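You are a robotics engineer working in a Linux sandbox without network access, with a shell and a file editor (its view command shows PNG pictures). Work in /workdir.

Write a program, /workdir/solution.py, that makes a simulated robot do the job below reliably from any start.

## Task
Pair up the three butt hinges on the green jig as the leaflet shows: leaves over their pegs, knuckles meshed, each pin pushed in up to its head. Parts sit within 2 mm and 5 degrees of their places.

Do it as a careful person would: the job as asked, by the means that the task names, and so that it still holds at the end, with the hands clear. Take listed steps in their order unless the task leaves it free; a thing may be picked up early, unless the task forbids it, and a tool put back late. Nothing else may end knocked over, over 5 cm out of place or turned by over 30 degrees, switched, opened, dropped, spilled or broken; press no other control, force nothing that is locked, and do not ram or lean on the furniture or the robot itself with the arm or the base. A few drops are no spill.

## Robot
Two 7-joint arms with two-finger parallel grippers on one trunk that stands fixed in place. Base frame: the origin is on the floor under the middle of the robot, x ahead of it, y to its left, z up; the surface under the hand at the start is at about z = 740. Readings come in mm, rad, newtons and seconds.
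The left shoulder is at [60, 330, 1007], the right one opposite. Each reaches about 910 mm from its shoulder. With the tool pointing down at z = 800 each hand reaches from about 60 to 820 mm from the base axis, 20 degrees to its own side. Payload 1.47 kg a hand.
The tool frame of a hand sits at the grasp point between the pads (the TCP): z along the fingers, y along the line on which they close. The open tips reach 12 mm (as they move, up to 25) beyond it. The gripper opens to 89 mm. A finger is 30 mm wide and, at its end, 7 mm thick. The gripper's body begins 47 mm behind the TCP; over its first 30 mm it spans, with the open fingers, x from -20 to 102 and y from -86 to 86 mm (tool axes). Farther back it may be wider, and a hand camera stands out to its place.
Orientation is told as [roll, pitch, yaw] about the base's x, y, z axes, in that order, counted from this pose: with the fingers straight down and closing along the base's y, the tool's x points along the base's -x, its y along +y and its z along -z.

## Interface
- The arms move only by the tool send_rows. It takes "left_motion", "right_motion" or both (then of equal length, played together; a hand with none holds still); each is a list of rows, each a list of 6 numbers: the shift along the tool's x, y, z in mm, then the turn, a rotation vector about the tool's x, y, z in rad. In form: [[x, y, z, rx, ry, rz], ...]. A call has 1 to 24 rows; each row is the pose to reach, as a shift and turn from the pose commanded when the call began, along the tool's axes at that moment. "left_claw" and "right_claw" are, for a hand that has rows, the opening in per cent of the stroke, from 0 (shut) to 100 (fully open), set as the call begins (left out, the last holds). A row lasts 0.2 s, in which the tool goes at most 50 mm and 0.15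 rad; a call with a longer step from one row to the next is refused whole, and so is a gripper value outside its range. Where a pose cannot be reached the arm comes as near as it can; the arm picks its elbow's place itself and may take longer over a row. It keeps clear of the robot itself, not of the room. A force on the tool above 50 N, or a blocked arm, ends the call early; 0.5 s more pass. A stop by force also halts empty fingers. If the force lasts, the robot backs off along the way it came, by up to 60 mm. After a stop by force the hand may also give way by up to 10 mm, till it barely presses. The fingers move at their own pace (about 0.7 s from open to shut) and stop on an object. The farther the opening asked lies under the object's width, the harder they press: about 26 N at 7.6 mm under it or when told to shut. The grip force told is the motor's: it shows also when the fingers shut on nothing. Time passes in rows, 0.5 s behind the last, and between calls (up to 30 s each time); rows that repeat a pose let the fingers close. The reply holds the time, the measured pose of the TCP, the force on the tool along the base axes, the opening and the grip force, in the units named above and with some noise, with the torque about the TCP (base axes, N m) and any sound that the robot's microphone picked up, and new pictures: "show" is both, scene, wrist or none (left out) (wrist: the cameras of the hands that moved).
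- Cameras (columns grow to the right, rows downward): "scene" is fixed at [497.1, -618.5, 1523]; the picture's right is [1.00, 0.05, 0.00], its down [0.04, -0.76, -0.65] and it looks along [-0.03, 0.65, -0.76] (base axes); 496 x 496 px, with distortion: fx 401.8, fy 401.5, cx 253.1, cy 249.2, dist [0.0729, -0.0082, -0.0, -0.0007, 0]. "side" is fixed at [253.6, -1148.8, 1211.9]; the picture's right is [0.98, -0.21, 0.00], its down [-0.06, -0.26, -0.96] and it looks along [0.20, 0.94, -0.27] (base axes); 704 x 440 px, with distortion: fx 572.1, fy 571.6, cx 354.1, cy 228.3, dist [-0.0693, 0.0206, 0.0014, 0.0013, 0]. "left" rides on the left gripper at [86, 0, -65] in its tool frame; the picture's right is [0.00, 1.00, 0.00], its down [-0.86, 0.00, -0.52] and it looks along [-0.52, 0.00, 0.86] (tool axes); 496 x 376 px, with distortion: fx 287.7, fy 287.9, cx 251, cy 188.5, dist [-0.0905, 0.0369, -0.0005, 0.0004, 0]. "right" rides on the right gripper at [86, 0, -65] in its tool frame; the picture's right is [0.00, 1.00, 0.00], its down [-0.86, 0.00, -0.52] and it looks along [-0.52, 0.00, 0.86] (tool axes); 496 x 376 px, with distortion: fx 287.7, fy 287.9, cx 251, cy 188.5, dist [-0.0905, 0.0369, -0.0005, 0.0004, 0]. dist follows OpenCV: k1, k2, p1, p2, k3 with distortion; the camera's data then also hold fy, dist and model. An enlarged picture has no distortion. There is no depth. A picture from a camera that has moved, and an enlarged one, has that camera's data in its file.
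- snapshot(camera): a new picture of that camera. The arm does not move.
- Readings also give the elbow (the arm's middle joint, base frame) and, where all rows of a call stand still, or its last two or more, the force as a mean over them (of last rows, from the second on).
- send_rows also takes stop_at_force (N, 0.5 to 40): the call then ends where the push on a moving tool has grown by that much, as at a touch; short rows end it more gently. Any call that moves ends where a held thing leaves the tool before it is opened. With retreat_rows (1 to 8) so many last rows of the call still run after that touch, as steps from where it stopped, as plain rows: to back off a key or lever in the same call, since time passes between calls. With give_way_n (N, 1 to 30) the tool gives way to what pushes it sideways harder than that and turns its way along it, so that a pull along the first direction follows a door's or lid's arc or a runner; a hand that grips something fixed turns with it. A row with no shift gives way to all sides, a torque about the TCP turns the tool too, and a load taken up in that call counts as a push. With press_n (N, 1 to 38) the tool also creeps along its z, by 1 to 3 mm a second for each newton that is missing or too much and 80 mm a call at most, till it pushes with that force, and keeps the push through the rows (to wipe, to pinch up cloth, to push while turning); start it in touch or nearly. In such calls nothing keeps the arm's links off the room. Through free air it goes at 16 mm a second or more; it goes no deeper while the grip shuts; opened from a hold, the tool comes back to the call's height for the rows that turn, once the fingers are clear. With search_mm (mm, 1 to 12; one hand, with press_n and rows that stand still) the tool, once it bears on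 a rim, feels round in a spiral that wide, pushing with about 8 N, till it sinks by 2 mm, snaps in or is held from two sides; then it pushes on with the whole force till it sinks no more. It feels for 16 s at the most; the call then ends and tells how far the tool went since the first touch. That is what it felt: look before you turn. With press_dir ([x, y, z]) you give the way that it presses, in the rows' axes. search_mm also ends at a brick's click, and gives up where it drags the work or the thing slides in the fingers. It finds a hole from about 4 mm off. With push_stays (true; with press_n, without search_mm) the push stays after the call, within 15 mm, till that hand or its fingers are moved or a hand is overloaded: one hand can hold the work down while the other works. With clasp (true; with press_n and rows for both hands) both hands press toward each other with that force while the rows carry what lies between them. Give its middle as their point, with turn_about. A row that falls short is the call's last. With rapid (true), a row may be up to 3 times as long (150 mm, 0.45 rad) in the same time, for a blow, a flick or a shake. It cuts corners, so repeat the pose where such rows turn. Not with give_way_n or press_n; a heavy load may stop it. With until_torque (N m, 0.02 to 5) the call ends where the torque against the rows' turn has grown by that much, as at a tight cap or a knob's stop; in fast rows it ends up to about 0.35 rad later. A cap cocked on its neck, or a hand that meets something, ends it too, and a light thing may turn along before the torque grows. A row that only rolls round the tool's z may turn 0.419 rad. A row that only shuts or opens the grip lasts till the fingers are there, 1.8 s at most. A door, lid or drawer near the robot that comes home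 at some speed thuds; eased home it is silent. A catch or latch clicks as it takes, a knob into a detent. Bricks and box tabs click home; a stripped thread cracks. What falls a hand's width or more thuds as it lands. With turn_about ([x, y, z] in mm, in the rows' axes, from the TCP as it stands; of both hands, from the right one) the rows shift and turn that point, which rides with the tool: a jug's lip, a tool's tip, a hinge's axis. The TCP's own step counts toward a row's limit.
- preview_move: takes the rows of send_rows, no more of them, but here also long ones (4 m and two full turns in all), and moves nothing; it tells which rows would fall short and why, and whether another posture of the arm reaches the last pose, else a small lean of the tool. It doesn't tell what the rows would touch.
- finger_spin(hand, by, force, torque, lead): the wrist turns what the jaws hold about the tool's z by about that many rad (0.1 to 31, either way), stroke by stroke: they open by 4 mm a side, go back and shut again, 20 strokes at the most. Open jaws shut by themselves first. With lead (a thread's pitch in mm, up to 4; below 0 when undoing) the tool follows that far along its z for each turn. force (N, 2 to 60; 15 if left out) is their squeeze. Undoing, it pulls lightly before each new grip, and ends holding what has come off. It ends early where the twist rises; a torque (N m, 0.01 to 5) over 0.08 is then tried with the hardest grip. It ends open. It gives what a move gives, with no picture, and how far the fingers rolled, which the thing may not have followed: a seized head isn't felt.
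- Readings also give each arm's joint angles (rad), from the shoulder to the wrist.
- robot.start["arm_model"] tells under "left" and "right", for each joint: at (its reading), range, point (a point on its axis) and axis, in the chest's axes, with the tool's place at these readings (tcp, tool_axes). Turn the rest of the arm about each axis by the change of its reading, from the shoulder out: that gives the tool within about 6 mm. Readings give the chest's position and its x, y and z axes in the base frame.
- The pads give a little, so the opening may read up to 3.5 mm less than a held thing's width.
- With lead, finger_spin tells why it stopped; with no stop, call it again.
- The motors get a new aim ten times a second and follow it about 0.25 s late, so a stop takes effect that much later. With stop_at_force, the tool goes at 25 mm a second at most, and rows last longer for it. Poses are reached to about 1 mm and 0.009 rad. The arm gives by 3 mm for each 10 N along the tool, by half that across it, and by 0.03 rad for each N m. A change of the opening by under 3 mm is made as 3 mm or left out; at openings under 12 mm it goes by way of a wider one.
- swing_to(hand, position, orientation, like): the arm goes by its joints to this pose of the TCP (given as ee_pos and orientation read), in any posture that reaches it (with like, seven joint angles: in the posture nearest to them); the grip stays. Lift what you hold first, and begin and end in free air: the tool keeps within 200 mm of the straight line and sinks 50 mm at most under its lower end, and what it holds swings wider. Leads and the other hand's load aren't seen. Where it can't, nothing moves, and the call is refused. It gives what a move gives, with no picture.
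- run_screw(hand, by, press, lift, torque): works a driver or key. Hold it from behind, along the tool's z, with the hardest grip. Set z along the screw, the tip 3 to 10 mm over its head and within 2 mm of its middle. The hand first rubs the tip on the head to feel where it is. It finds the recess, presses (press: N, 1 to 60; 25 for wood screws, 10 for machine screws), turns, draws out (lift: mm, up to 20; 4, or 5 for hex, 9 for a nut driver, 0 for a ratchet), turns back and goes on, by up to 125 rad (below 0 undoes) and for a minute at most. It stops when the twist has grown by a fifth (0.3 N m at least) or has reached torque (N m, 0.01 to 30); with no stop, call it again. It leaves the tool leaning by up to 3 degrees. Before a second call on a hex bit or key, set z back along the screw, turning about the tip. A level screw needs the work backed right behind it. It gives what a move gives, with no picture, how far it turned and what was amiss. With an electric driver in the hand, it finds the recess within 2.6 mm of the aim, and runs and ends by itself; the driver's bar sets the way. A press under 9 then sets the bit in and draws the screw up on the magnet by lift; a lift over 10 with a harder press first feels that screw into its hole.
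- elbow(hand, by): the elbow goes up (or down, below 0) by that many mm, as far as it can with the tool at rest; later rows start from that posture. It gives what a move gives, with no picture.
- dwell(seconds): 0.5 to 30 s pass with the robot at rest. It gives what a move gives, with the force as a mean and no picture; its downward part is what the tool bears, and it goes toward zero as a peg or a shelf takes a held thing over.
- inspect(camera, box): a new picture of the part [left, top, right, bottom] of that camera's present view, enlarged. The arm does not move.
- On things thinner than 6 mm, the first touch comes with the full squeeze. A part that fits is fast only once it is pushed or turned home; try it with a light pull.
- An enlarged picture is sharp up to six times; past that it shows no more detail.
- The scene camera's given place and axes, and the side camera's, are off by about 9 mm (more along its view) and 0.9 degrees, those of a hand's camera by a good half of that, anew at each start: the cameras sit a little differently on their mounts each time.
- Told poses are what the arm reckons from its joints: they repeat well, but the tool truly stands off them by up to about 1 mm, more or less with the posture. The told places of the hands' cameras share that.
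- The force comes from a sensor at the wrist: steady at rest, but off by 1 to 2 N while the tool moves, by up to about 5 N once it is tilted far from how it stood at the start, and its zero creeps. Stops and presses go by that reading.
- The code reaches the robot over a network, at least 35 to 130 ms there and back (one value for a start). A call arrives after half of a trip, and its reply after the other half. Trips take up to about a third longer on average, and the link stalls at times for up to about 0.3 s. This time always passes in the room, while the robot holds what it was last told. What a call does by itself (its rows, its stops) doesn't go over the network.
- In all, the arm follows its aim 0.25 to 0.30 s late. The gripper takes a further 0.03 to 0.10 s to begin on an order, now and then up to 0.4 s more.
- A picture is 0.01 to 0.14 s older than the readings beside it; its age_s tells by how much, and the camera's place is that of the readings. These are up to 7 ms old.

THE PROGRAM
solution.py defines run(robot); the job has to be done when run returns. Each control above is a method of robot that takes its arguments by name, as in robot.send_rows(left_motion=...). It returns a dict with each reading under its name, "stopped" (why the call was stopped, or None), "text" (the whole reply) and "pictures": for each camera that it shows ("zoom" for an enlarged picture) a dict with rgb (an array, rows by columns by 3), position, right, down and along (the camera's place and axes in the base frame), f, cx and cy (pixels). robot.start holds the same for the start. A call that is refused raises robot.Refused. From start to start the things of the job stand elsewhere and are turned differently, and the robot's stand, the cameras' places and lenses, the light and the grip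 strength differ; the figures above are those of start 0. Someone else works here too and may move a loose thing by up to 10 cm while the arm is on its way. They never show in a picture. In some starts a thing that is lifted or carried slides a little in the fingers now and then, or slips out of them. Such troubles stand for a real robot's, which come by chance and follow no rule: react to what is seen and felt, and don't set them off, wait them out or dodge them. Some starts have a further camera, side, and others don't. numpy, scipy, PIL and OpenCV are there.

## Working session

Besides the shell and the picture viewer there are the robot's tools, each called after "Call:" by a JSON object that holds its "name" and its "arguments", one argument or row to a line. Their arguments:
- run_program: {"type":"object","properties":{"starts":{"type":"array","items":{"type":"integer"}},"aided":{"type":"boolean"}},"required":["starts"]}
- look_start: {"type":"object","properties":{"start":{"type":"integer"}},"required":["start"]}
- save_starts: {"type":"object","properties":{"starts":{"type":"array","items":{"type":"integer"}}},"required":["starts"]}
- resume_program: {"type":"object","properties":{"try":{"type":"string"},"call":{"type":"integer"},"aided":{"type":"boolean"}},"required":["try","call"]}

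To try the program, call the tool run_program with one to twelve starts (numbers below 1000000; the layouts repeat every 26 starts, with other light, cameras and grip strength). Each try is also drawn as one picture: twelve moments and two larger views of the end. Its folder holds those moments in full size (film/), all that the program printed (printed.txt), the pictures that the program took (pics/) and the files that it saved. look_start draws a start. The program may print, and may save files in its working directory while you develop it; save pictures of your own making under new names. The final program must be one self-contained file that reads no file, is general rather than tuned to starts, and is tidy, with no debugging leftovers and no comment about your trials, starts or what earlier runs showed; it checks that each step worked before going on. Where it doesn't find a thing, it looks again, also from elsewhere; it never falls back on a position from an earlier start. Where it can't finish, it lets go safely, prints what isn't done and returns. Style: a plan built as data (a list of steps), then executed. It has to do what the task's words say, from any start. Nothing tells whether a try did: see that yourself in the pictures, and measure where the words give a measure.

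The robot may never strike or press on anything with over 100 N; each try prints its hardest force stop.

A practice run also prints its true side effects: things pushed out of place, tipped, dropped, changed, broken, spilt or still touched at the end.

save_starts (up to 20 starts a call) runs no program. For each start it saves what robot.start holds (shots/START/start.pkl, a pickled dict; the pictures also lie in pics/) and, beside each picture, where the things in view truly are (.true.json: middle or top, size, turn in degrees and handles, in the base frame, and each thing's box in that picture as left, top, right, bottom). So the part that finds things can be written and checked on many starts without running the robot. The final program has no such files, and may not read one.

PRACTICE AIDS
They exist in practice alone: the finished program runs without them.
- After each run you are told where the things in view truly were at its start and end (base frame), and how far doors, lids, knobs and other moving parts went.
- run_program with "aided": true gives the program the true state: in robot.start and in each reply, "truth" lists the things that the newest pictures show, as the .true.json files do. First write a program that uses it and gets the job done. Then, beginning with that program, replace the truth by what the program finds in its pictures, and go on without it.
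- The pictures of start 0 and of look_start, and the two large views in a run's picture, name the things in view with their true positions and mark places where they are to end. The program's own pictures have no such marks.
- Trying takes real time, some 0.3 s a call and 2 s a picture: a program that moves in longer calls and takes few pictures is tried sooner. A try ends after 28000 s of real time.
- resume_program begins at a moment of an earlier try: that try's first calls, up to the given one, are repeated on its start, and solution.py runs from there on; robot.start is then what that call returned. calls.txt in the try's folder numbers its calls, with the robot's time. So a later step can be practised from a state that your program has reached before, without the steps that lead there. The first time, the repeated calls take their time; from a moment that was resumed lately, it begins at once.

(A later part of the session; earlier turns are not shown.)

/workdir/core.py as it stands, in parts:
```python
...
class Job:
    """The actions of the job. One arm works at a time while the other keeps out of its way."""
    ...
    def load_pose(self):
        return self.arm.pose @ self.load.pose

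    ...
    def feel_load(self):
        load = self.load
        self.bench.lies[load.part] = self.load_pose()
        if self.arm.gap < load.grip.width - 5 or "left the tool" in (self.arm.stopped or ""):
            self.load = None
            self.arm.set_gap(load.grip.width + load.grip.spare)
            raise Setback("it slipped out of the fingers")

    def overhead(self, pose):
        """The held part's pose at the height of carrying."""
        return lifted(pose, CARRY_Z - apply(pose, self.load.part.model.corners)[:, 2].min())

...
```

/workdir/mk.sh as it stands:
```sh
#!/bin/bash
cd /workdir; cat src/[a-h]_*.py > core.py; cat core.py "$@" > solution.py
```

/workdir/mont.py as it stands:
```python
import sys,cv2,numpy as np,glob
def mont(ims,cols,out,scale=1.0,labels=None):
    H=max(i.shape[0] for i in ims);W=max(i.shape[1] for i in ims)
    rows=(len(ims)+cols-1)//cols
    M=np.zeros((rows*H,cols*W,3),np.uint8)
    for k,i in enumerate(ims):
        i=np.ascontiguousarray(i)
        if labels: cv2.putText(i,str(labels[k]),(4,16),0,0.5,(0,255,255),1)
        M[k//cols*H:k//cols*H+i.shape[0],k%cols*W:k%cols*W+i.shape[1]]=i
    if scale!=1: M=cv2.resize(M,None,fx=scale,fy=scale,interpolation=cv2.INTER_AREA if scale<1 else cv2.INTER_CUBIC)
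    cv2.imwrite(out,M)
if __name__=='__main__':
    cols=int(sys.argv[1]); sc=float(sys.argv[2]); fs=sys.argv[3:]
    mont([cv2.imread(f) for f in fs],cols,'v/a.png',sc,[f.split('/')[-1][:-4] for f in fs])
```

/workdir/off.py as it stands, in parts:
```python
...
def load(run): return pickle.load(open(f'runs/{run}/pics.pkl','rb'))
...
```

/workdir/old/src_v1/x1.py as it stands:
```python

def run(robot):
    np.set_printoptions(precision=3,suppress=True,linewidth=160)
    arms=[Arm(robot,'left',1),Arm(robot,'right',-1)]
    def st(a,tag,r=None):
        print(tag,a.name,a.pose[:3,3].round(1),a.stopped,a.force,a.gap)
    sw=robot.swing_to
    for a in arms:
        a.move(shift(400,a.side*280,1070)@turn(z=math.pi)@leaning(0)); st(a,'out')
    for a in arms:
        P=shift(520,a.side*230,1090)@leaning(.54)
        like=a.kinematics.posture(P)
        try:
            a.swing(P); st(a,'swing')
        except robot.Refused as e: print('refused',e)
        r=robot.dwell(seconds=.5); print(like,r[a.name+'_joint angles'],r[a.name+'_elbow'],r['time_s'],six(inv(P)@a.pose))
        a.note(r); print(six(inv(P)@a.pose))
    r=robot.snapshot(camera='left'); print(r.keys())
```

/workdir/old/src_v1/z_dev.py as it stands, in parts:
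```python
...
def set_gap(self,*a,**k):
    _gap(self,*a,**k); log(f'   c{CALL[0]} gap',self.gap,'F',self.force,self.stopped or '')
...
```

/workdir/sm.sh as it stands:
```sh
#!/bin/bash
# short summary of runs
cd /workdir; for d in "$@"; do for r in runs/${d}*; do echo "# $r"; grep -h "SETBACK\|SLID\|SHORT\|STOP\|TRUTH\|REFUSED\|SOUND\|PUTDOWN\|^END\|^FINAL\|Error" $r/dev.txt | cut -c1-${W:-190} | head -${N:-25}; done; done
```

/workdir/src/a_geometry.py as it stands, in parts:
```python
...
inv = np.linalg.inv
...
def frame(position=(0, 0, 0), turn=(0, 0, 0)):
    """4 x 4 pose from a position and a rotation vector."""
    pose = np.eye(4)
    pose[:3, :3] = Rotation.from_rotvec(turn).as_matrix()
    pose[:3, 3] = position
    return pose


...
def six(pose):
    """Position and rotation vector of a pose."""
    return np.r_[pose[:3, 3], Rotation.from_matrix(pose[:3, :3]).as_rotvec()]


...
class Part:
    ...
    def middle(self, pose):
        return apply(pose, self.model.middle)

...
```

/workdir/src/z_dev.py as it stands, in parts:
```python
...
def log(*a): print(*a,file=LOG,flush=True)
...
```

```bash
cd /workdir && ls runs/029_start1 && cat > src/z_drop.py <<'E'

# ======== development: deliberate drops
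RNG=[None]; TRIED=set(); PHASE={}
P_DROP=0.55
def phase_for(job):
    if RNG[0] is None: RNG[0]=np.random.default_rng(int(abs(job.arm.robot.start['left_ee_pos'][0]*10+SEED)))
    part=job.load.part
    if part not in TRIED:
        TRIED.add(part)
        if RNG[0].random()<P_DROP: PHASE[part]=RNG[0].choice(PHASES)
    return PHASE.get(part)
def drop(job):
    part=job.load.part; log('SETBACK INJECT',PHASE.pop(part),part,'at',part.middle(job.load_pose()).round())
    job.arm.set_gap(job.load.grip.width+14); job.arm.set_gap(0); job.feel_load()
    log('SETBACK INJECT still held')
_co=Job.carry_over
def carry_over(job,pose):
    ph=phase_for(job)
    if ph=='mid':
        a=job.overhead(job.load_pose()); d=six(inv(a)@job.overhead(pose))*RNG[0].uniform(0.15,0.95)
        _co(job,a@frame(d[:3],d[3:])); drop(job)
    _co(job,pose)
    if ph=='over': drop(job)
Job.carry_over=carry_over
_lu=Job.line_up
def line_up(job,*a):
    _lu(job,*a)
    if phase_for(job)=='lined': drop(job)
Job.line_up=line_up
SEED=1; PHASES=['mid','mid','mid','over','lined']
E
./mk.sh src/z_dev.py src/z_drop.py && python -c "import solution"
```

```text
calls.txt
dev.txt
f001.jpg
f002.jpg
f003.jpg
f004.jpg
f005.jpg
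f006.jpg
f007.jpg
f012.jpg
f017.jpg
f019.jpg
f020.jpg
f021.jpg
f022.jpg
f023.jpg
f024.jpg
f025.jpg
f030.jpg
f035.jpg
f037.jpg
f039.jpg
f040.jpg
f041.jpg
f042.jpg
f047.jpg
f052.jpg
f054.jpg
f056.jpg
f058.jpg
f059.jpg
f060.jpg
f061.jpg
f063.jpg
f065.jpg
f067.jpg
f068.jpg
f069.jpg
f070.jpg
f071.jpg
f072.jpg
f073.jpg
f078.jpg
f083.jpg
f085.jpg
f086.jpg
f087.jpg
f088.jpg
f093.jpg
f098.jpg
f100.jpg
f102.jpg
f103.jpg
f104.jpg
f105.jpg
f110.jpg
f115.jpg
f117.jpg
f119.jpg
f121.jpg
f122.jpg
f123.jpg
f124.jpg
f126.jpg
f128.jpg
f130.jpg
f131.jpg
f132.jpg
f133.jpg
f134.jpg
f135.jpg
f136.jpg
f141.jpg
f146.jpg
f148.jpg
f149.jpg
f150.jpg
f151.jpg
f156.jpg
f161.jpg
f163.jpg
f165.jpg
f166.jpg
f167.jpg
f168.jpg
f169.jpg
f170.jpg
f171.jpg
f176.jpg
f181.jpg
f186.jpg
f188.jpg
f190.jpg
f192.jpg
f193.jpg
f194.jpg
f195.jpg
f197.jpg
f199.jpg
f201.jpg
f202.jpg
f203.jpg
f204.jpg
f206.jpg
f208.jpg
f210.jpg
f211.jpg
f212.jpg
f213.jpg
f215.jpg
f217.jpg
f219.jpg
f220.jpg
f221.jpg
f222.jpg
film
film.png
joints.pkl
pics
pics.pkl
printed.txt
solution.py
```

Call:
{"name": "run_program", "arguments": {
  "starts": [0,7,11,12],
  "aided": true
}}

```text
start 0: the program ran to its end; ended at 685 s after 464 calls; force stops 0; side effects: none; picture: runs/030_start0/film.png
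truly, at the start (base frame, mm): steel three-knuckle leaf middle [378.0, 135.0, 768.0], turned 61.0 degrees; steel two-knuckle leaf middle [466.0, -189.0, 768.0], turned -123.0 degrees; steel button-head pin middle [690.0, -162.0, 765.0], turned -94.0 degrees; brass three-knuckle leaf middle [448.0, 260.0, 768.0], turned 61.0 degrees; brass two-knuckle leaf middle [426.0, -249.0, 768.0], turned -123.0 degrees; brass button-head pin middle [681.0, -212.0, 765.0], turned -94.0 degrees; black three-knuckle leaf middle [413.0, 198.0, 768.0], turned 61.0 degrees; black two-knuckle leaf middle [505.0, -129.0, 768.0], turned -123.0 degrees; black button-head pin middle [671.0, -261.0, 765.0], turned -94.0 degrees; parts board middle [466.0, -189.0, 751.0], turned -123.0 degrees; parts board middle [413.0, 198.0, 751.0], turned -119.0 degrees; pin cradle middle [678.0, -211.0, 752.0], turned -94.0 degrees
truly, at the end (base frame, mm): steel three-knuckle leaf middle [664.0, 154.0, 780.0], turned 90.0 degrees; steel two-knuckle leaf middle [664.0, 122.0, 780.0], turned -90.0 degrees; steel button-head pin middle [658.0, 138.0, 780.0], turned -90.0 degrees; brass three-knuckle leaf middle [658.0, 54.0, 780.0], turned 90.0 degrees; brass two-knuckle leaf middle [658.0, 25.0, 780.0], turned -90.0 degrees; brass button-head pin middle [652.0, 40.0, 780.0], turned -90.0 degrees; black three-knuckle leaf middle [652.0, -45.0, 780.0], turned 90.0 degrees; black two-knuckle leaf middle [629.0, -159.0, 748.0], turned 153.0 degrees; black button-head pin middle [671.0, -261.0, 765.0], turned -94.0 degrees; parts board middle [466.0, -189.0, 751.0], turned -123.0 degrees; parts board middle [413.0, 198.0, 751.0], turned -119.0 degrees; grooved roller middle [529.0, -500.0, 748.0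], turned -90.0 degrees; pin cradle middle [679.0, -211.0, 752.0], turned -95.0 degrees; grooved roller middle [514.0, -575.0, 748.0], turned -90.0 degrees; grooved roller middle [599.0, -545.0, 748.0], turned -90.0 degrees
Could not lay the steel three-knuckle leaf over its pegs: it slipped out of the fingers.
Could not lay the brass two-knuckle leaf over its pegs: it slipped out of the fingers.
Could not push the brass pin in up to its head: it slipped out of the fingers.
Could not lay the black three-knuckle leaf over its pegs: it slipped out of the fingers.
Could not lay the black two-knuckle leaf over its pegs: it slipped out of the fingers.
Could not lay the black two-knuckle leaf over its pegs: the fingers met something.
Could not lay the black two-knuckle leaf over its pegs: the fingers met something.
Could not lay the black two-knuckle leaf over its pegs: the fingers met something.
Could not lay the black two-knuckle leaf over its pegs: the fingers met something.
Could not lay the black two-knuckle leaf over its pegs: the fingers met something.
Could not lay the black two-knuckle leaf over its pegs: the fingers met something.
Could not lay the black two-knuckle leaf over its pegs: the fingers met something.
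Not done: lay the black two-knuckle leaf over its pegs; push the black pin in up to its head; inspect the steel hinge; inspect the brass hinge

start 7: the program ran to its end; ended at 160 s after 98 calls; force stops 0; side effects: none; picture: runs/030_start7/film.png
truly, at the start (base frame, mm): steel three-knuckle leaf middle [580.0, 228.0, 768.0], turned 124.0 degrees; steel two-knuckle leaf middle [586.0, -152.0, 768.0], turned -95.0 degrees; steel button-head pin middle [737.0, -145.0, 765.0], turned -80.0 degrees; brass three-knuckle leaf middle [499.0, 347.0, 768.0], turned 124.0 degrees; brass two-knuckle leaf middle [580.0, -224.0, 768.0], turned -95.0 degrees; brass button-head pin middle [739.0, -195.0, 765.0], turned -80.0 degrees; black three-knuckle leaf middle [540.0, 288.0, 768.0], turned 124.0 degrees; black two-knuckle leaf middle [592.0, -80.0, 768.0], turned -95.0 degrees; black button-head pin middle [742.0, -245.0, 765.0], turned -80.0 degrees; parts board middle [586.0, -152.0, 751.0], turned -95.0 degrees; parts board middle [540.0, 288.0, 751.0], turned -56.0 degrees; pin cradle middle [737.0, -195.0, 752.0], turned -80.0 degrees; grooved roller middle [579.0, -450.0, 748.0], turned -90.0 degrees
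truly, at the end (base frame, mm): steel three-knuckle leaf middle [635.0, 209.0, 759.0], turned 160.0 degrees; steel two-knuckle leaf middle [586.0, -152.0, 768.0], turned -95.0 degrees; steel button-head pin middle [737.0, -145.0, 765.0], turned -80.0 degrees; brass three-knuckle leaf middle [499.0, 347.0, 768.0], turned 124.0 degrees; brass two-knuckle leaf middle [580.0, -224.0, 768.0], turned -95.0 degrees; brass button-head pin middle [739.0, -195.0, 765.0], turned -80.0 degrees; black three-knuckle leaf middle [540.0, 288.0, 768.0], turned 124.0 degrees; black two-knuckle leaf middle [592.0, -80.0, 768.0], turned -95.0 degrees; black button-head pin middle [742.0, -245.0, 765.0], turned -80.0 degrees; parts board middle [540.0, 288.0, 751.0], turned -56.0 degrees; parts board middle [586.0, -152.0, 751.0], turned -95.0 degrees; grooved roller middle [579.0, -450.0, 748.0], turned -90.0 degrees; grooved roller middle [564.0, -525.0, 748.0], turned -90.0 degrees
Could not lay the steel three-knuckle leaf over its pegs: it slipped out of the fingers.
Could not lay the steel three-knuckle leaf over its pegs: there is no room to grip it.
Could not lay the steel three-knuckle leaf over its pegs: there is no room to grip it.
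Could not lay the steel three-knuckle leaf over its pegs: there is no room to grip it.
Could not lay the steel three-knuckle leaf over its pegs: there is no room to grip it.
Could not lay the steel three-knuckle leaf over its pegs: there is no room to grip it.
Could not lay the steel three-knuckle leaf over its pegs: there is no room to grip it.
Could not lay the steel three-knuckle leaf over its pegs: there is no room to grip it.
Not done: lay the steel three-knuckle leaf over its pegs; lay the steel two-knuckle leaf over its pegs; push the steel pin in up to its head; lay the brass three-knuckle leaf over its pegs; lay the brass two-knuckle leaf over its pegs; push the brass pin in up to its head; lay the black three-knuckle leaf over its pegs; lay the black two-knuckle leaf over its pegs; push the black pin in up to its head; inspect the steel hinge; inspect the brass hinge

start 11: the program ran to its end; ended at 692 s after 452 calls; force stops 0; side effects: none; picture: runs/030_start11/film.png
truly, at the start (base frame, mm): steel three-knuckle leaf middle [407.0, 110.0, 768.0], turned 67.0 degrees; steel two-knuckle leaf middle [415.0, -235.0, 768.0], turned -108.0 degrees; steel button-head pin middle [630.0, -226.0, 765.0], turned -97.0 degrees; brass three-knuckle leaf middle [464.0, 242.0, 768.0], turned 67.0 degrees; brass two-knuckle leaf middle [393.0, -303.0, 768.0], turned -108.0 degrees; brass button-head pin middle [617.0, -275.0, 765.0], turned -97.0 degrees; black three-knuckle leaf middle [435.0, 176.0, 768.0], turned 67.0 degrees; black two-knuckle leaf middle [437.0, -166.0, 768.0], turned -108.0 degrees; black button-head pin middle [605.0, -324.0, 765.0], turned -97.0 degrees; parts board middle [435.0, 176.0, 751.0], turned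 -113.0 degrees; parts board middle [415.0, -235.0, 751.0], turned -108.0 degrees; pin cradle middle [615.0, -275.0, 752.0], turned -97.0 degrees; grooved roller middle [529.0, -550.0, 748.0], turned -90.0 degrees
truly, at the end (base frame, mm): steel three-knuckle leaf middle [664.0, 104.0, 780.0], turned 90.0 degrees; steel two-knuckle leaf middle [664.0, 72.0, 780.0], turned -90.0 degrees; steel button-head pin middle [658.0, 88.0, 780.0], turned -90.0 degrees; brass three-knuckle leaf middle [658.0, 5.0, 780.0], turned 90.0 degrees; brass two-knuckle leaf middle [658.0, -24.0, 780.0], turned -90.0 degrees; brass button-head pin middle [651.0, -10.0, 780.0], turned -90.0 degrees; black three-knuckle leaf middle [652.0, -95.0, 780.0], turned 90.0 degrees; black two-knuckle leaf middle [652.0, -121.0, 780.0], turned -90.0 degrees; black button-head pin middle [645.0, -108.0, 780.0], turned -90.0 degrees; parts board middle [415.0, -235.0, 751.0], turned -108.0 degrees; parts board middle [435.0, 176.0, 751.0], turned -113.0 degrees; pin cradle middle [615.0, -275.0, 752.0], turned -97.0 degrees; grooved roller middle [529.0, -550.0, 748.0], turned -90.0 degrees; grooved roller middle [514.0, -625.0, 748.0], turned -90.0 degrees; grooved roller middle [599.0, -595.0, 748.0], turned -90.0 degrees
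Could not lay the steel three-knuckle leaf over its pegs: it slipped out of the fingers.
Could not push the steel pin in up to its head: it slipped out of the fingers.
Could not lay the brass three-knuckle leaf over its pegs: it slipped out of the fingers.
Could not lay the brass three-knuckle leaf over its pegs: it slipped out of the fingers.
Could not lay the brass two-knuckle leaf over its pegs: it slipped out of the fingers.
Could not lay the black two-knuckle leaf over its pegs: it slipped out of the fingers.
Could not push the black pin in up to its head: it slipped out of the fingers.
All three hinges are paired up.

start 12: the program ran to its end; ended at 1166 s after 799 calls; force stops 0; side effects: none; picture: runs/030_start12/film.png
truly, at the start (base frame, mm): steel three-knuckle leaf middle [582.0, 285.0, 768.0], turned 107.0 degrees; steel two-knuckle leaf middle [506.0, -105.0, 768.0], turned -92.0 degrees; steel button-head pin middle [636.0, -131.0, 765.0], turned -65.0 degrees; brass three-knuckle leaf middle [540.0, 423.0, 768.0], turned 107.0 degrees; brass two-knuckle leaf middle [504.0, -177.0, 768.0], turned -92.0 degrees; brass button-head pin middle [652.0, -179.0, 765.0], turned -65.0 degrees; black three-knuckle leaf middle [561.0, 354.0, 768.0], turned 107.0 degrees; black two-knuckle leaf middle [508.0, -33.0, 768.0], turned -92.0 degrees; black button-head pin middle [668.0, -227.0, 765.0], turned -65.0 degrees; parts board middle [561.0, 354.0, 751.0], turned -73.0 degrees; parts board middle [506.0, -105.0, 751.0], turned -92.0 degrees; pin cradle middle [650.0, -179.0, 752.0], turned -65.0 degrees; grooved roller middle [529.0, -450.0, 748.0], turned -90.0 degrees
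truly, at the end (base frame, mm): steel three-knuckle leaf middle [664.0, 204.0, 780.0], turned 90.0 degrees; steel two-knuckle leaf middle [664.0, 172.0, 780.0], turned -90.0 degrees; steel button-head pin middle [658.0, 188.0, 780.0], turned -90.0 degrees; brass three-knuckle leaf middle [658.0, 104.0, 780.0], turned 90.0 degrees; brass two-knuckle leaf middle [658.0, 75.0, 780.0], turned -90.0 degrees; brass button-head pin middle [651.0, 90.0, 780.0], turned -90.0 degrees; black three-knuckle leaf middle [652.0, 5.0, 780.0], turned 90.0 degrees; black two-knuckle leaf middle [590.0, -68.0, 746.0], turned 86.0 degrees; black button-head pin middle [668.0, -227.0, 765.0], turned -65.0 degrees; parts board middle [506.0, -105.0, 751.0], turned -92.0 degrees; parts board middle [561.0, 354.0, 751.0], turned -73.0 degrees; grooved roller middle [529.0, -450.0, 748.0], turned -90.0 degrees; pin cradle middle [650.0, -179.0, 752.0], turned -65.0 degrees; grooved roller middle [514.0, -525.0, 748.0], turned -90.0 degrees; grooved roller middle [599.0, -495.0, 748.0], turned -90.0 degrees
Could not lay the steel three-knuckle leaf over its pegs: it slipped out of the fingers.
Could not lay the steel two-knuckle leaf over its pegs: it slipped out of the fingers.
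Could not lay the brass three-knuckle leaf over its pegs: it slipped out of the fingers.
Could not lay the brass two-knuckle leaf over its pegs: it slipped out of the fingers.
Could not lay the black two-knuckle leaf over its pegs: it slipped out of the fingers.
Could not lay the black two-knuckle leaf over its pegs: it is not to be seen.
Could not lay the black two-knuckle leaf over its pegs: it is not to be seen.
Could not lay the black two-knuckle leaf over its pegs: it is not to be seen.
Could not lay the black two-knuckle leaf over its pegs: the fingers met something.
Could not lay the black two-knuckle leaf over its pegs: the fingers met something.
Could not lay the black two-knuckle leaf over its pegs: it is not to be seen.
Could not lay the black two-knuckle leaf over its pegs: it is not to be seen.
Not done: lay the black two-knuckle leaf over its pegs; push the black pin in up to its head; inspect the steel hinge; inspect the brass hinge
```

```bash
cd /workdir && grep -h -B1 "STOP.*left the tool" runs/0[012]*/dev.txt | grep -v "^--" | cut -c1-150 | grep SLIDE; echo; grep -c "slipped" runs/0[012]*/dev.txt | grep -v ":0"; echo; grep -h "SLIDE" runs/0[012]*/dev.txt | cut -c1-150 | grep -v "gap 0.0" | head -30; W=170 N=60 ./sm.sh 030_start0 030_start7
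```

```text
   SLIDE c187 carry black three-knuckle leaf [ -2.8  46.9 -59.2] tilt 0 -> 0 at [736.0, 217.0, 746.0] gap 0.0
   SLIDE c111 carry brass three-knuckle leaf [ -1.1  -4.8 -37. ] tilt 0 -> 0 at [563.0, 289.0, 768.0] gap 13.5
   SLIDE c64 carry steel two-knuckle leaf [  0.7   3.5 -35.9] tilt 1 -> 0 at [466.0, -185.0, 768.0] gap 22.0
   SLIDE c78 carry steel two-knuckle leaf [  0.4  -9.3 -15.8] tilt 0 -> 14 at [664.0, 113.0, 787.0] gap 16.8
   SLIDE c61 carry steel two-knuckle leaf [-22.5 -50.9 -34.7] tilt 0 -> 5 at [600.0, -109.0, 770.0] gap 0.0
   SLIDE c244 carry black two-knuckle leaf [-44.7  93.4 -59.3] tilt 0 -> 0 at [625.0, 56.0, 746.0] gap 0.0
   SLIDE c71 carry steel two-knuckle leaf [  0.6   2.5 -40. ] tilt 0 -> 0 at [578.0, -254.0, 768.0] gap 12.9
   SLIDE c306 carry black button-head pin [  3.8   1.8 -27.9] tilt 11 -> 11 at [737.0, -350.0, 765.0] gap 0.0
   SLIDE c197 carry brass button-head pin [ -2.5  -0.2 -40.4] tilt 10 -> 79 at [698.0, -208.0, 768.0] gap 0.0
   SLIDE c290 carry black button-head pin [ -1.   -0.3 -43.1] tilt 11 -> 28 at [741.0, -294.0, 765.0] gap 0.0

runs/012_start1/dev.txt:1
runs/012_start2/dev.txt:1
runs/018_start5/dev.txt:1
runs/019_start1/dev.txt:2
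runs/019_start7/dev.txt:1
runs/023_start0/dev.txt:2
runs/023_start7/dev.txt:2
runs/029_start1/dev.txt:2
runs/029_start3/dev.txt:1
runs/029_start9/dev.txt:1

   SLIDE c70 release steel two-knuckle leaf [ 0. -0. -3.] tilt 0 -> 0 at [664.0, 122.0, 780.0] gap 55.6
   SLIDE c66 release steel two-knuckle leaf [ 0.2  0.1 -3.5] tilt 1 -> 0 at [714.0, 72.0, 780.0] gap 55.5
   SLIDE c66 release steel two-knuckle leaf [-0.  -0.  -3.9] tilt 0 -> 0 at [714.0, 22.0, 780.0] gap 55.5
   SLIDE c66 release steel two-knuckle leaf [-0.1  0.  -3. ] tilt 1 -> 0 at [764.0, 122.0, 780.0] gap 55.3
   SLIDE c66 release steel two-knuckle leaf [ 0.3  0.1 -3.1] tilt 1 -> 0 at [714.0, 22.0, 780.0] gap 55.4
   SLIDE c66 release steel two-knuckle leaf [ 0. -0. -3.] tilt 1 -> 0 at [764.0, 122.0, 780.0] gap 55.6
   SLIDE c82 carry steel button-head pin [-0.3 -0.7 -2.5] tilt 13 -> 12 at [644.0, 139.0, 801.0] gap 12.8
   SLIDE c141 release brass two-knuckle leaf [ 0.  1. -4.] tilt 0 -> 0 at [758.0, 26.0, 780.0] gap 52.4
   SLIDE c251 release black two-knuckle leaf [-0.  0. -4.] tilt 0 -> 0 at [752.0, -71.0, 780.0] gap 49.1
   SLIDE c72 release steel two-knuckle leaf [-0.7  0.2 -3.3] tilt 0 -> 0 at [664.0, 122.0, 780.0] gap 55.6
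   SLIDE c150 release brass two-knuckle leaf [-0.  0. -4.] tilt 0 -> 0 at [658.0, 26.0, 780.0] gap 52.5
   SLIDE c225 release black two-knuckle leaf [-0.  1. -4.] tilt 1 -> 0 at [652.0, -71.0, 780.0] gap 49.7
   SLIDE c66 release steel two-knuckle leaf [-0.2  0.  -3.2] tilt 1 -> 0 at [714.0, 72.0, 780.0] gap 55.5
   SLIDE c111 carry brass three-knuckle leaf [ -1.1  -4.8 -37. ] tilt 0 -> 0 at [563.0, 289.0, 768.0] gap 13.5
   SLIDE c153 release brass two-knuckle leaf [-1.  1. -5.] tilt 0 -> 0 at [708.0, -24.0, 780.0] gap 52.5
   SLIDE c177 carry brass button-head pin [-22.2   0.4  -1.1] tilt 11 -> 12 at [654.0, -10.0, 779.0] gap 6.0
   SLIDE c189 release brass button-head pin [ 2.  -3.9 -0.9] tilt 13 -> 10 at [709.0, -14.0, 794.0] gap 23.7
   SLIDE c66 release steel two-knuckle leaf [-0.2 -0.1 -3.2] tilt 1 -> 0 at [664.0, 72.0, 780.0] gap 55.6
   SLIDE c82 carry steel button-head pin [-0.5 -0.7 -3.2] tilt 10 -> 11 at [545.0, 87.0, 800.0] gap 12.7
   SLIDE c144 release brass two-knuckle leaf [-1.1 -0.1 -3. ] tilt 0 -> 0 at [658.0, -24.0, 780.0] gap 52.4
   SLIDE c219 release black two-knuckle leaf [-1. -0. -5.] tilt 1 -> 0 at [652.0, -121.0, 780.0] gap 49.6
   SLIDE c66 release steel two-knuckle leaf [-0.4  0.3 -3.4] tilt 1 -> 0 at [714.0, 22.0, 780.0] gap 55.5
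   SLIDE c141 release brass two-knuckle leaf [ 0.  -0.3 -3.3] tilt 0 -> 0 at [708.0, -74.0, 780.0] gap 52.5
   SLIDE c232 release black two-knuckle leaf [ 0.  -0.1 -4. ] tilt 0 -> 0 at [702.0, -171.0, 780.0] gap 49.2
   SLIDE c66 release steel two-knuckle leaf [ 0.1 -0.  -2.9] tilt 0 -> 0 at [714.0, 72.0, 780.0] gap 55.5
   SLIDE c64 carry steel two-knuckle leaf [  0.7   3.5 -35.9] tilt 1 -> 0 at [466.0, -185.0, 768.0] gap 22.0
   SLIDE c78 carry steel two-knuckle leaf [  0.4  -9.3 -15.8] tilt 0 -> 14 at [664.0, 113.0, 787.0] gap 16.8
   SLIDE c195 carry_over brass button-head pin [ 0.3 -0.3 -3.2] tilt 11 -> 12 at [601.0, -12.0, 805.0] gap 12.9
   SLIDE c71 carry steel two-knuckle leaf [  0.6   2.5 -40. ] tilt 0 -> 0 at [578.0, -254.0, 768.0] gap 12.9
# runs/030_start0
SETBACK INJECT mid steel three-knuckle leaf at [463. 142. 809.]
   SLIDE c52 lower_leaf steel three-knuckle leaf [ 10.2 -16.2 -58. ] tilt 0 -> 6 at [472.0, 125.0, 751.0] gap 58.8
SETBACK c54 lay the steel three-knuckle leaf over its pegs : Setback it slipped out of the fingers
  HELD c98 [-0.4 1.1 -1.6|61 41 13] sups 78 50 51 truth-est [ 1.9 -0.5  0.3] yaw -0 tilt 6 SLID
   TRUTH c144 steel button-head pin [647.0, 138.0, 780.0] -90.0 -> [655.0, 138.0, 780.0] -90.0 tilt 11
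SETBACK INJECT over brass two-knuckle leaf at [658.  25. 808.]
   SLIDE c195 lower_leaf brass two-knuckle leaf [ -1.    0.1 -29.6] tilt 1 -> 0 at [658.0, 25.0, 780.0] gap 55.6
SETBACK c197 lay the brass two-knuckle leaf over its pegs : Setback it slipped out of the fingers
SETBACK INJECT mid brass pin at [575.  -8. 808.]
   SLIDE c224 enter_pin brass button-head pin [  3.2   6.4 -58.1] tilt 11 -> 56 at [579.0, -2.0, 750.0] gap 26.9
SETBACK c226 push the brass pin in up to its head : Setback it slipped out of the fingers
   TRUTH c262 brass button-head pin [641.0, 40.0, 780.0] -91.0 -> [649.0, 40.0, 780.0] -91.0 tilt 56
SETBACK INJECT mid black three-knuckle leaf at [463. 147. 809.]
   SLIDE c286 lower_leaf black three-knuckle leaf [  8.2 -18.1 -63.6] tilt 0 -> 0 at [472.0, 130.0, 746.0] gap 52.5
SETBACK c288 lay the black three-knuckle leaf over its pegs : Setback it slipped out of the fingers
  PUTDOWN black three-knuckle leaf
   c306 put_down_here l [528.5  16.1 769.3] err [0.1 -0.4 5.6|0 -0 0] F [0.7, 0.2, 0.3] gap 38.1 stopped in row 10 (left hand): the force on the tool changed by as much a
   c320 grasp l [499.1  13.5 766.4] err [0.5 -0.1 0.8|-1 -2 -6] F [-0.3, -0.1, 0.8] gap 48.3 stopped in row 9 (left hand): the force on the tool changed by as much as was
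SETBACK INJECT mid black two-knuckle leaf at [619. -83. 808.]
   SLIDE c352 lower_leaf black two-knuckle leaf [  3.8 -76.2 -59.3] tilt 4 -> 145 at [625.0, -160.0, 748.0] gap 52.5
SETBACK c354 lay the black two-knuckle leaf over its pegs : Setback it slipped out of the fingers
   c372 grasp r [ 610.7 -169.2  779.3] err [1.6 -0.7 7.0|2 -0 1] F [-0.8, -0.3, 1.6] gap 19.6 stopped in row 9 (right hand): the force on the tool changed by as much as w
SETBACK c372 lay the black two-knuckle leaf over its pegs : Setback the fingers met something
   c384 grasp r [ 624.2 -140.4  779.5] err [0.3 0.5 6.2|2 -5 -3] F [-1.1, -0.1, 1.2] gap 20.3 stopped in row 9 (right hand): the force on the tool changed by as much as w
SETBACK c384 lay the black two-knuckle leaf over its pegs : Setback the fingers met something
   c405 grasp r [ 625.6 -139.8  779.3] err [0.7 0.9 6.4|-1 -1 -2] F [-1.3, -0.1, 0.8] gap 19.6 stopped in row 9 (right hand): the force on the tool changed by as much as 
SETBACK c405 lay the black two-knuckle leaf over its pegs : Setback the fingers met something
   c417 grasp r [ 626.1 -141.3  779.8] err [-0.0 -0.7 7.4|3 -5 1] F [-0.3, 0.0, 0.7] gap 20.3 stopped in row 7 (right hand): the force on the tool changed by as much as w
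SETBACK c417 lay the black two-knuckle leaf over its pegs : Setback the fingers met something
   c429 grasp r [ 626.7 -141.   779.8] err [0.6 -0.5 7.3|-1 -3 3] F [-0.5, -0.7, 0.8] gap 19.6 stopped in row 8 (right hand): the force on the tool changed by as much as 
SETBACK c429 lay the black two-knuckle leaf over its pegs : Setback the fingers met something
   c441 grasp r [ 626.6 -140.9  779.9] err [0.3 -0.2 7.6|4 -5 1] F [-0.6, -0.5, 1.5] gap 20.3 stopped in row 8 (right hand): the force on the tool changed by as much as w
SETBACK c441 lay the black two-knuckle leaf over its pegs : Setback the fingers met something
   c462 grasp r [ 626.4 -140.2  779.3] err [0.3 0.3 7.1|3 -2 5] F [-0.9, -0.3, 1.2] gap 20.3 stopped in row 8 (right hand): the force on the tool changed by as much as wa
SETBACK c462 lay the black two-knuckle leaf over its pegs : Setback the fingers met something
END calls 464 t 685.4 cpu 84
FINAL 1.4 1.3 2.3 1.4 1.4 2.0 0.8 96.8 205.8
# runs/030_start7
SETBACK INJECT mid steel three-knuckle leaf at [622. 221. 808.]
   SLIDE c46 lower_leaf steel three-knuckle leaf [ 14.  -11.9 -48. ] tilt 3 -> 28 at [635.0, 209.0, 759.0] gap 58.8
SETBACK c48 lay the steel three-knuckle leaf over its pegs : Setback it slipped out of the fingers
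SETBACK c61 lay the steel three-knuckle leaf over its pegs : Setback there is no room to grip it
SETBACK c67 lay the steel three-knuckle leaf over its pegs : Setback there is no room to grip it
SETBACK c73 lay the steel three-knuckle leaf over its pegs : Setback there is no room to grip it
SETBACK c79 lay the steel three-knuckle leaf over its pegs : Setback there is no room to grip it
SETBACK c85 lay the steel three-knuckle leaf over its pegs : Setback there is no room to grip it
SETBACK c91 lay the steel three-knuckle leaf over its pegs : Setback there is no room to grip it
SETBACK c97 lay the steel three-knuckle leaf over its pegs : Setback there is no room to grip it
END calls 98 t 159.5 cpu 50
FINAL 81.9 348.3 334.4 320.5 325.6 287.6 326.4 124.9 241.9
```

```bash
cd /workdir && W=170 N=60 ./sm.sh 030_start11 030_start12 | grep -v "TRUTH.*pin"; cat off.py; grep -n "RECOG\|GRIP" runs/030_start7/dev.txt | head; grep "RECOG" runs/030_start12/dev.txt | tail -32 | cut -c1-170
```

```text
# runs/030_start11
SETBACK INJECT mid steel three-knuckle leaf at [551. 108. 807.]
   SLIDE c46 lower_leaf steel three-knuckle leaf [ -3.9 -21.4 -62.9] tilt 0 -> 0 at [545.0, 86.0, 746.0] gap 58.8
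   SOUND ['heard: thud']
SETBACK c48 lay the steel three-knuckle leaf over its pegs : Setback it slipped out of the fingers
SETBACK INJECT mid steel pin at [588. -71. 809.]
   SLIDE c118 enter_pin steel button-head pin [ -0.9  -1.3 -57.1] tilt 10 -> 14 at [588.0, -72.0, 751.0] gap 26.9
SETBACK c120 push the steel pin in up to its head : Setback it slipped out of the fingers
SETBACK INJECT mid brass three-knuckle leaf at [572. 113. 808.]
   SLIDE c181 lower_leaf brass three-knuckle leaf [ -7.1   2.9 -63.2] tilt 0 -> 0 at [563.0, 116.0, 746.0] gap 55.7
SETBACK c183 lay the brass three-knuckle leaf over its pegs : Setback it slipped out of the fingers
   SLIDE c198 carry brass three-knuckle leaf [  2.7  -3.7 -50.5] tilt 0 -> 42 at [566.0, 112.0, 758.0] gap 32.4
   TRUTH c199 brass three-knuckle leaf [566.0, 112.0, 758.0] 118.0 -> [563.0, 105.0, 746.0] 122.0 tilt 0
SETBACK c199 lay the brass three-knuckle leaf over its pegs : Setback it slipped out of the fingers
SETBACK INJECT mid brass two-knuckle leaf at [ 459. -232.  809.]
   SLIDE c243 lower_leaf brass two-knuckle leaf [  2.2   6.3 -44.6] tilt 0 -> 21 at [463.0, -227.0, 763.0] gap 55.7
SETBACK c245 lay the brass two-knuckle leaf over its pegs : Setback it slipped out of the fingers
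  HELD c262 [3.7 0.4 -6.0|16 61 -27] sups 34 35 64 truth-est [ 0.7 -0.6 -1.8] yaw -0 tilt 1 SLID
  HELD c335 [-1.1 -1.9 -1.4|-33 40 -8] sups 72 28 31 truth-est [-1.2  0.4  0. ] yaw -0 tilt 3 SLID
SETBACK INJECT over black two-knuckle leaf at [ 652. -120.  808.]
   SLIDE c362 lower_leaf black two-knuckle leaf [ -0.9  -0.1 -28.3] tilt 0 -> 0 at [652.0, -121.0, 780.0] gap 52.3
SETBACK c364 lay the black two-knuckle leaf over its pegs : Setback it slipped out of the fingers
SETBACK INJECT lined black pin at [ 557. -107.  781.]
   SLIDE c397 enter_pin black button-head pin [ -0.1  -0.1 -37. ] tilt 11 -> 9 at [557.0, -107.0, 745.0] gap 26.9
SETBACK c400 push the black pin in up to its head : Setback it slipped out of the fingers
END calls 452 t 692.2 cpu 64
FINAL 0.7 0.6 1.2 0.1 0.1 0.6 0.6 0.7 0.7
# runs/030_start12
SETBACK INJECT mid steel three-knuckle leaf at [634. 234. 808.]
   SLIDE c46 lower_leaf steel three-knuckle leaf [ 23.6  36.3 -50.1] tilt 1 -> 15 at [657.0, 270.0, 758.0] gap 58.8
SETBACK c48 lay the steel three-knuckle leaf over its pegs : Setback it slipped out of the fingers
SETBACK INJECT lined steel two-knuckle leaf at [664. 172. 795.]
   SLIDE c95 lower_leaf steel two-knuckle leaf [  0.   0. -15.] tilt 1 -> 0 at [664.0, 172.0, 780.0] gap 58.4
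SETBACK c97 lay the steel two-knuckle leaf over its pegs : Setback it slipped out of the fingers
SETBACK INJECT mid brass three-knuckle leaf at [564. 358. 808.]
   SLIDE c168 lower_leaf brass three-knuckle leaf [ -3.7  15.3 -37.4] tilt 0 -> 7 at [559.0, 373.0, 771.0] gap 55.6
SETBACK c170 lay the brass three-knuckle leaf over its pegs : Setback it slipped out of the fingers
   REFUSED swing_to it found no way there; nothing moved
SETBACK INJECT lined brass two-knuckle leaf at [658.  75. 795.]
   SLIDE c217 lower_leaf brass two-knuckle leaf [  0.    1.  -13.9] tilt 1 -> 0 at [658.0, 76.0, 780.0] gap 55.6
SETBACK c219 lay the brass two-knuckle leaf over its pegs : Setback it slipped out of the fingers
SETBACK INJECT mid black two-knuckle leaf at [587. -27. 808.]
   SLIDE c316 lower_leaf black two-knuckle leaf [  2.1 -41.1 -63.1] tilt 0 -> 179 at [590.0, -68.0, 746.0] gap 52.4
SETBACK c318 lay the black two-knuckle leaf over its pegs : Setback it slipped out of the fingers
SETBACK c410 lay the black two-knuckle leaf over its pegs : Setback it is not to be seen
SETBACK c501 lay the black two-knuckle leaf over its pegs : Setback it is not to be seen
SETBACK c578 lay the black two-knuckle leaf over its pegs : Setback it is not to be seen
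   c599 grasp r [600.2 -66.5 776.6] err [-0.6 0.3 3.4|3 -1 2] F [-1.5, -0.1, 0.6] gap 48.4 stopped in row 9 (right hand): the force on the tool changed by as much as was 
SETBACK c599 lay the black two-knuckle leaf over its pegs : Setback the fingers met something
   c611 grasp r [600.1 -66.7 776.1] err [-0.8 0.3 3.2|0 3 -3] F [-0.4, 0.5, 0.3] gap 48.4 stopped in row 9 (right hand): the force on the tool changed by as much as was a
SETBACK c611 lay the black two-knuckle leaf over its pegs : Setback the fingers met something
   TRUTH c655 leaflet [888.0, 122.0, 873.0] -84.0 -> [853.0, -770.0, 873.0] -90.0 tilt 0
   TRUTH c662 leaflet [853.0, -770.0, 873.0] -90.0 -> [888.0, 122.0, 873.0] -84.0 tilt 0
SETBACK c709 lay the black two-knuckle leaf over its pegs : Setback it is not to be seen
SETBACK c797 lay the black two-knuckle leaf over its pegs : Setback it is not to be seen
END calls 798 t 1165.7 cpu 220
FINAL 1.1 1.0 1.5 1.4 1.4 1.0 1.0 85.0 221.5
import pickle,glob,time
from core import *
import core
from dbg import draw,tname
from mont import mont
np.set_printoptions(precision=2,suppress=True,linewidth=200)
class R: start=pickle.load(open('shots/0/start.pkl','rb'))
def fmt(v): return 'None' if v is None else '['+' '.join(f'{x:.1f}' for x in v[:3])+'|'+' '.join(f'{1000*x:.0f}' for x in v[3:])+']'
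def load(run): return pickle.load(open(f'runs/{run}/pics.pkl','rb'))
def state(p):
    job=Job(R); a=job.arm=job.arms[p['side']]
    a.mount,a.wood,a.jig,a.gap=p['mount'],p['wood'],p['jig'],p['gap']; a.reading=p['pose']
    job.bench.seated={PARTS[i] for i in p['seated']}; job.bench.lies={PARTS[i]:l for i,l in p['lies'].items()}
    view=View(p['pic'],p['gap'],p['mount']); a.look=lambda:view
    if p['load']: part=PARTS[p['load'][0]]; job.load=Load(part,grips(part)[0],p['load'][1])
    return job,view
def truth(p,part):
    return next((t for t in p['truth'] or [] if t['name']==tname(part)),None)
FITS=[]
_fit=core.fit
def fit(s,u,*a,**k):
    r=_fit(s,u,*a,**k); FITS.append((s,u)); return r
core.fit=fit
24:  RECOG c36 steel three-knuckle leaf q 0.95 (590 215 761 h34 p0 r-0) truth-est [-0.6  0.   1.1] yaw -0 tilt 0
25:  GRIP left True #0 lean 0.45 roll 0.14 spare 10 ease 1.00
49:  RECOG c55 steel three-knuckle leaf q 0.71 (646 206 745 h67 p6 r27) truth-est [-0.1 -0.   1.1] yaw 3 tilt 28
62:  RECOG c61 steel three-knuckle leaf q 0.64 (647 205 746 h67 p6 r24) truth-est [ 0.1 -0.   1.3] yaw 3 tilt 28
63:  GRIP left True None
64:  GRIP right True None
65:  GRIP left False None
66:  GRIP right False None
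81:  RECOG c67 steel three-knuckle leaf q 0.62 (646 205 745 h66 p6 r24) truth-est [ 0.3 -0.3  1.8] yaw 4 tilt 28
82:  GRIP left True None
  RECOG c478 black two-knuckle leaf q 0.00 False 
  RECOG c492 black two-knuckle leaf q 0.00 False 
  RECOG c498 black two-knuckle leaf q 0.00 False 
  RECOG c508 black two-knuckle leaf q 0.56 (588 -81 748 h175 p-0 r-1) truth-est [ 0.8 -0.2 -8.5] yaw 1 tilt 179
  RECOG c517 black two-knuckle leaf q 0.50 (587 -81 753 h177 p4 r0) truth-est [  1.7   0.3 -12.6] yaw -1 tilt 179
  RECOG c526 black two-knuckle leaf q 0.00 False 
  RECOG c540 black two-knuckle leaf q 0.00 False 
  RECOG c548 black two-knuckle leaf q 0.00 False 
  RECOG c561 black two-knuckle leaf q 0.00 False 
  RECOG c575 black two-knuckle leaf q 0.00 False 
  RECOG c585 black two-knuckle leaf q 0.55 (589 -81 748 h176 p-3 r-3) truth-est [ 0.6  0.  -8.8] yaw 0 tilt 179
  RECOG c594 black two-knuckle leaf q 0.63 (589 -80 747 h176 p-2 r-3) truth-est [ 0.7 -0.1 -8. ] yaw 0 tilt 179
  RECOG c606 black two-knuckle leaf q 0.63 (588 -81 747 h176 p-2 r-4) truth-est [ 0.8  0.  -8.2] yaw 0 tilt 179
  RECOG c618 black two-knuckle leaf q 0.45 (588 -81 749 h178 p2 r-4) truth-est [  1.8   0.7 -10.1] yaw -2 tilt 179
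  RECOG c627 black two-knuckle leaf q 0.36 (588 -85 786 h176 p2 r20) truth-est [  0.7   2.7 -40.9] yaw -0 tilt 179
  RECOG c637 black two-knuckle leaf q 0.00 False 
  RECOG c651 black two-knuckle leaf q 0.00 False 
  RECOG c658 black two-knuckle leaf q 0.00 False 
  RECOG c670 black two-knuckle leaf q 0.32 (836 57 784 h-96 p1 r10) truth-est [-232.6 -126.8  -41.2] yaw -88 tilt 179
  RECOG c678 black two-knuckle leaf q 0.00 False 
  RECOG c685 black two-knuckle leaf q 0.00 False 
  RECOG c700 black two-knuckle leaf q 0.00 False 
  RECOG c706 black two-knuckle leaf q 0.00 False 
  RECOG c716 black two-knuckle leaf q 0.41 (587 -82 755 h178 p4 r-0) truth-est [  1.7   0.9 -14.8] yaw -2 tilt 179
  RECOG c725 black two-knuckle leaf q 0.42 (587 -84 768 h179 p11 r8) truth-est [  1.5   1.9 -25.7] yaw -3 tilt 179
  RECOG c731 black two-knuckle leaf q 0.61 (588 -81 750 h176 p-4 r5) truth-est [ 1.  -0.6 -8.4] yaw 0 tilt 179
  RECOG c737 black two-knuckle leaf q 0.50 (587 -81 752 h177 p4 r-0) truth-est [  1.8   0.2 -11.7] yaw -1 tilt 179
  RECOG c746 black two-knuckle leaf q 0.00 False 
  RECOG c760 black two-knuckle leaf q 0.00 False 
  RECOG c774 black two-knuckle leaf q 0.00 False 
  RECOG c788 black two-knuckle leaf q 0.00 False 
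  RECOG c794 black two-knuckle leaf q 0.00 False 
```

```bash
cd /workdir && cat src/x1.py sim1.py; grep -h CROSS runs/029*/dev.txt | awk '{print $5}' | sort -n | uniq -c | tr '\n' ';'; python - <<'E'
import pickle,numpy as np
s=pickle.load(open('shots/0/start.pkl','rb'))
for k in ('left','right'): print(np.array(s['arm_model'][k]['range']).round(2).tolist())
E
grep -n "" runs/030_start0/calls.txt | sed -n 352,356p | cut -c1-200; cat mont.py; cat ed.py
```

```text
def run(robot):
    np.set_printoptions(precision=2,suppress=True,linewidth=200)
    arm=Arm(robot,'right',-1); p0=arm.pose; q0=arm.angles; goal=np.array([[0.89903, -0.00065, 0.43789, 700.95277], [-0.06437, -0.98933, 0.1307, 18.26185], [0.43313, -0.14569, -0.88948, 827.49054], [0.0, 0.0, 0.0, 1.0]])
    def go(pose,like,tag):
        o=Rotation.from_matrix(pose[:3,:3]@TOOL_AT_ZERO).as_euler("xyz")
        try:
            r=robot.swing_to(hand='right',position=pose[:3,3].tolist(),orientation=o.tolist(),**({} if like is None else dict(like=like.tolist())))
            arm.note(r); print(tag,'ok',arm.angles,r['time_s'],arm.stopped); return True
        except robot.Refused as e: print(tag,'REFUSED',e)
    K=arm.kinematics; print(q0,K.posture(goal))
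    goal=np.array([[0.90001, -0.00314, 0.43587, 690.04133], [-0.06507, -0.98974, 0.12723, -123.33787], [0.431, -0.14287, -0.89097, 828.02172], [0.0, 0.0, 0.0, 1.0]])
    for z in (0,3,3,6,6,12,12,20,20):
        arm.move(lifted(arm.pose,z)); print(arm.pose[:3,3],arm.angles)
        if go(goal,K.posture(goal),'  goal'): break
import json,glob,pickle
from core import *
from dbg import tname
np.set_printoptions(precision=2,suppress=True,linewidth=200,floatmode='fixed',sign=' ')
class R: start=pickle.load(open('shots/0/start.pkl','rb'))
JIGS={0:(614,40),1:(664,-10),2:(614,-10),3:(664,90),4:(664,-60),5:(714,40),6:(664,-10),7:(664,90),8:(664,-60),9:(714,40),10:(614,-10),11:(614,-10),12:(614,90)}
def layout(s):
    T={}
    for f in glob.glob(f'shots/{s}/pics/*.true.json'):
        d=json.load(open(f)); d=d if isinstance(d,list) else d.get('things',d)
        for t in d: T[t['name']]=t
    job=Job(R); jig=shift(*JIGS[s],740)
    for a in job.arms.values(): a.jig=jig
    job.bench.wall=jig[1,3]+549
    for p in PARTS:
        t=T[tname(p)]; P=turn(z=math.radians(t['yaw']+(-90 if p.side>0 else 90)))@p.racked
        P=shift(*(np.array(t['centre'])-p.middle(P))[:2])@P
        job.bench.lies[p]=job.bench.racks[p]=P
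    return job
def way(job,arm,a,b,corners,name):
    K=arm.kinematics; qa,qb=K.posture(a),K.posture(b)
    if qa is None or qb is None: print(name,'NONE'); return
    F=[K.forward(q) for q in np.linspace(qa,qb,15)]
    h=np.array([apply(f[0],corners)[:,2].min() for f in F])
    room=min(job.bench.wall-f[1][3:,1].max() for f in F)
    eas=min(LEAFLET.solids[0].distance(apply(inv(arm.jig)@f[0],np.vstack([corners,PALM.corners]))) for f in F)
    print(f'{name:12s}',f'dip {min(h[0],h[-1])-h.min():3.0f} low {h.min():.0f} up {h.max()-max(h[0],h[-1]):3.0f} room {room:3.0f} easel {eas:.0f}',qa[[1,4,5]],qb[[1,4,5]])
if __name__=='__main__':
  for s in (0,2,4,5,6,8,11):
    job=layout(s); print('#',s)
    for p in PARTS:
        arm=job.arm=job.arms[1 if p.side>0 else -1]
        g=job.bench.choose_grip(arm,p,True)
        if g is None: print(p,'no grip'); continue
        job.load=Load(p,g,inv(g.pose))
        seat=arm.jig@p.seat@(shift(-p.hinge.length-12) if p.is_pin else np.eye(4))
        corners=np.vstack([apply(inv(g.pose),p.model.corners),hand_model(40).corners])
        way(job,arm,job.overhead(job.bench.lies[p])@g.pose,job.overhead(seat)@g.pose,corners,str(p)[:11])
        job.bench.seated.add(p)
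     34 0;      2 1;      1 2;      1 4;      1 6;      2 7;      2 9;      1 10;      1 14;      1 17;      1 18;      2 21;      2 30;      1 43;      1 48;      1 59;[[-3.05, 3.05], [-2.02, 2.06], [-3.05, 3.05], [-0.05, 3.16], [-3.05, 3.05], [-1.66, 3.11], [-3.05, 3.05]]
[[-3.05, 3.05], [-2.02, 2.06], [-3.05, 3.05], [-0.05, 3.16], [-3.05, 3.05], [-1.66, 3.11], [-3.05, 3.05]]
352:352 522.7 s send_rows
353:353 524.3 s send_rows
354:354 525.9 s send_rows
355:355 527.5 s send_rows
356:356 529.3 s swing_to
import sys,cv2,numpy as np,glob
def mont(ims,cols,out,scale=1.0,labels=None):
    H=max(i.shape[0] for i in ims);W=max(i.shape[1] for i in ims)
    rows=(len(ims)+cols-1)//cols
    M=np.zeros((rows*H,cols*W,3),np.uint8)
    for k,i in enumerate(ims):
        i=np.ascontiguousarray(i)
        if labels: cv2.putText(i,str(labels[k]),(4,16),0,0.5,(0,255,255),1)
        M[k//cols*H:k//cols*H+i.shape[0],k%cols*W:k%cols*W+i.shape[1]]=i
    if scale!=1: M=cv2.resize(M,None,fx=scale,fy=scale,interpolation=cv2.INTER_AREA if scale<1 else cv2.INTER_CUBIC)
    cv2.imwrite(out,M)
if __name__=='__main__':
    cols=int(sys.argv[1]); sc=float(sys.argv[2]); fs=sys.argv[3:]
    mont([cv2.imread(f) for f in fs],cols,'v/a.png',sc,[f.split('/')[-1][:-4] for f in fs])
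def sub(path, old, new):
    s=open('src/'+path).read(); assert s.count(old)==1, (path, s.count(old), old); open('src/'+path,'w').write(s.replace(old,new))
```

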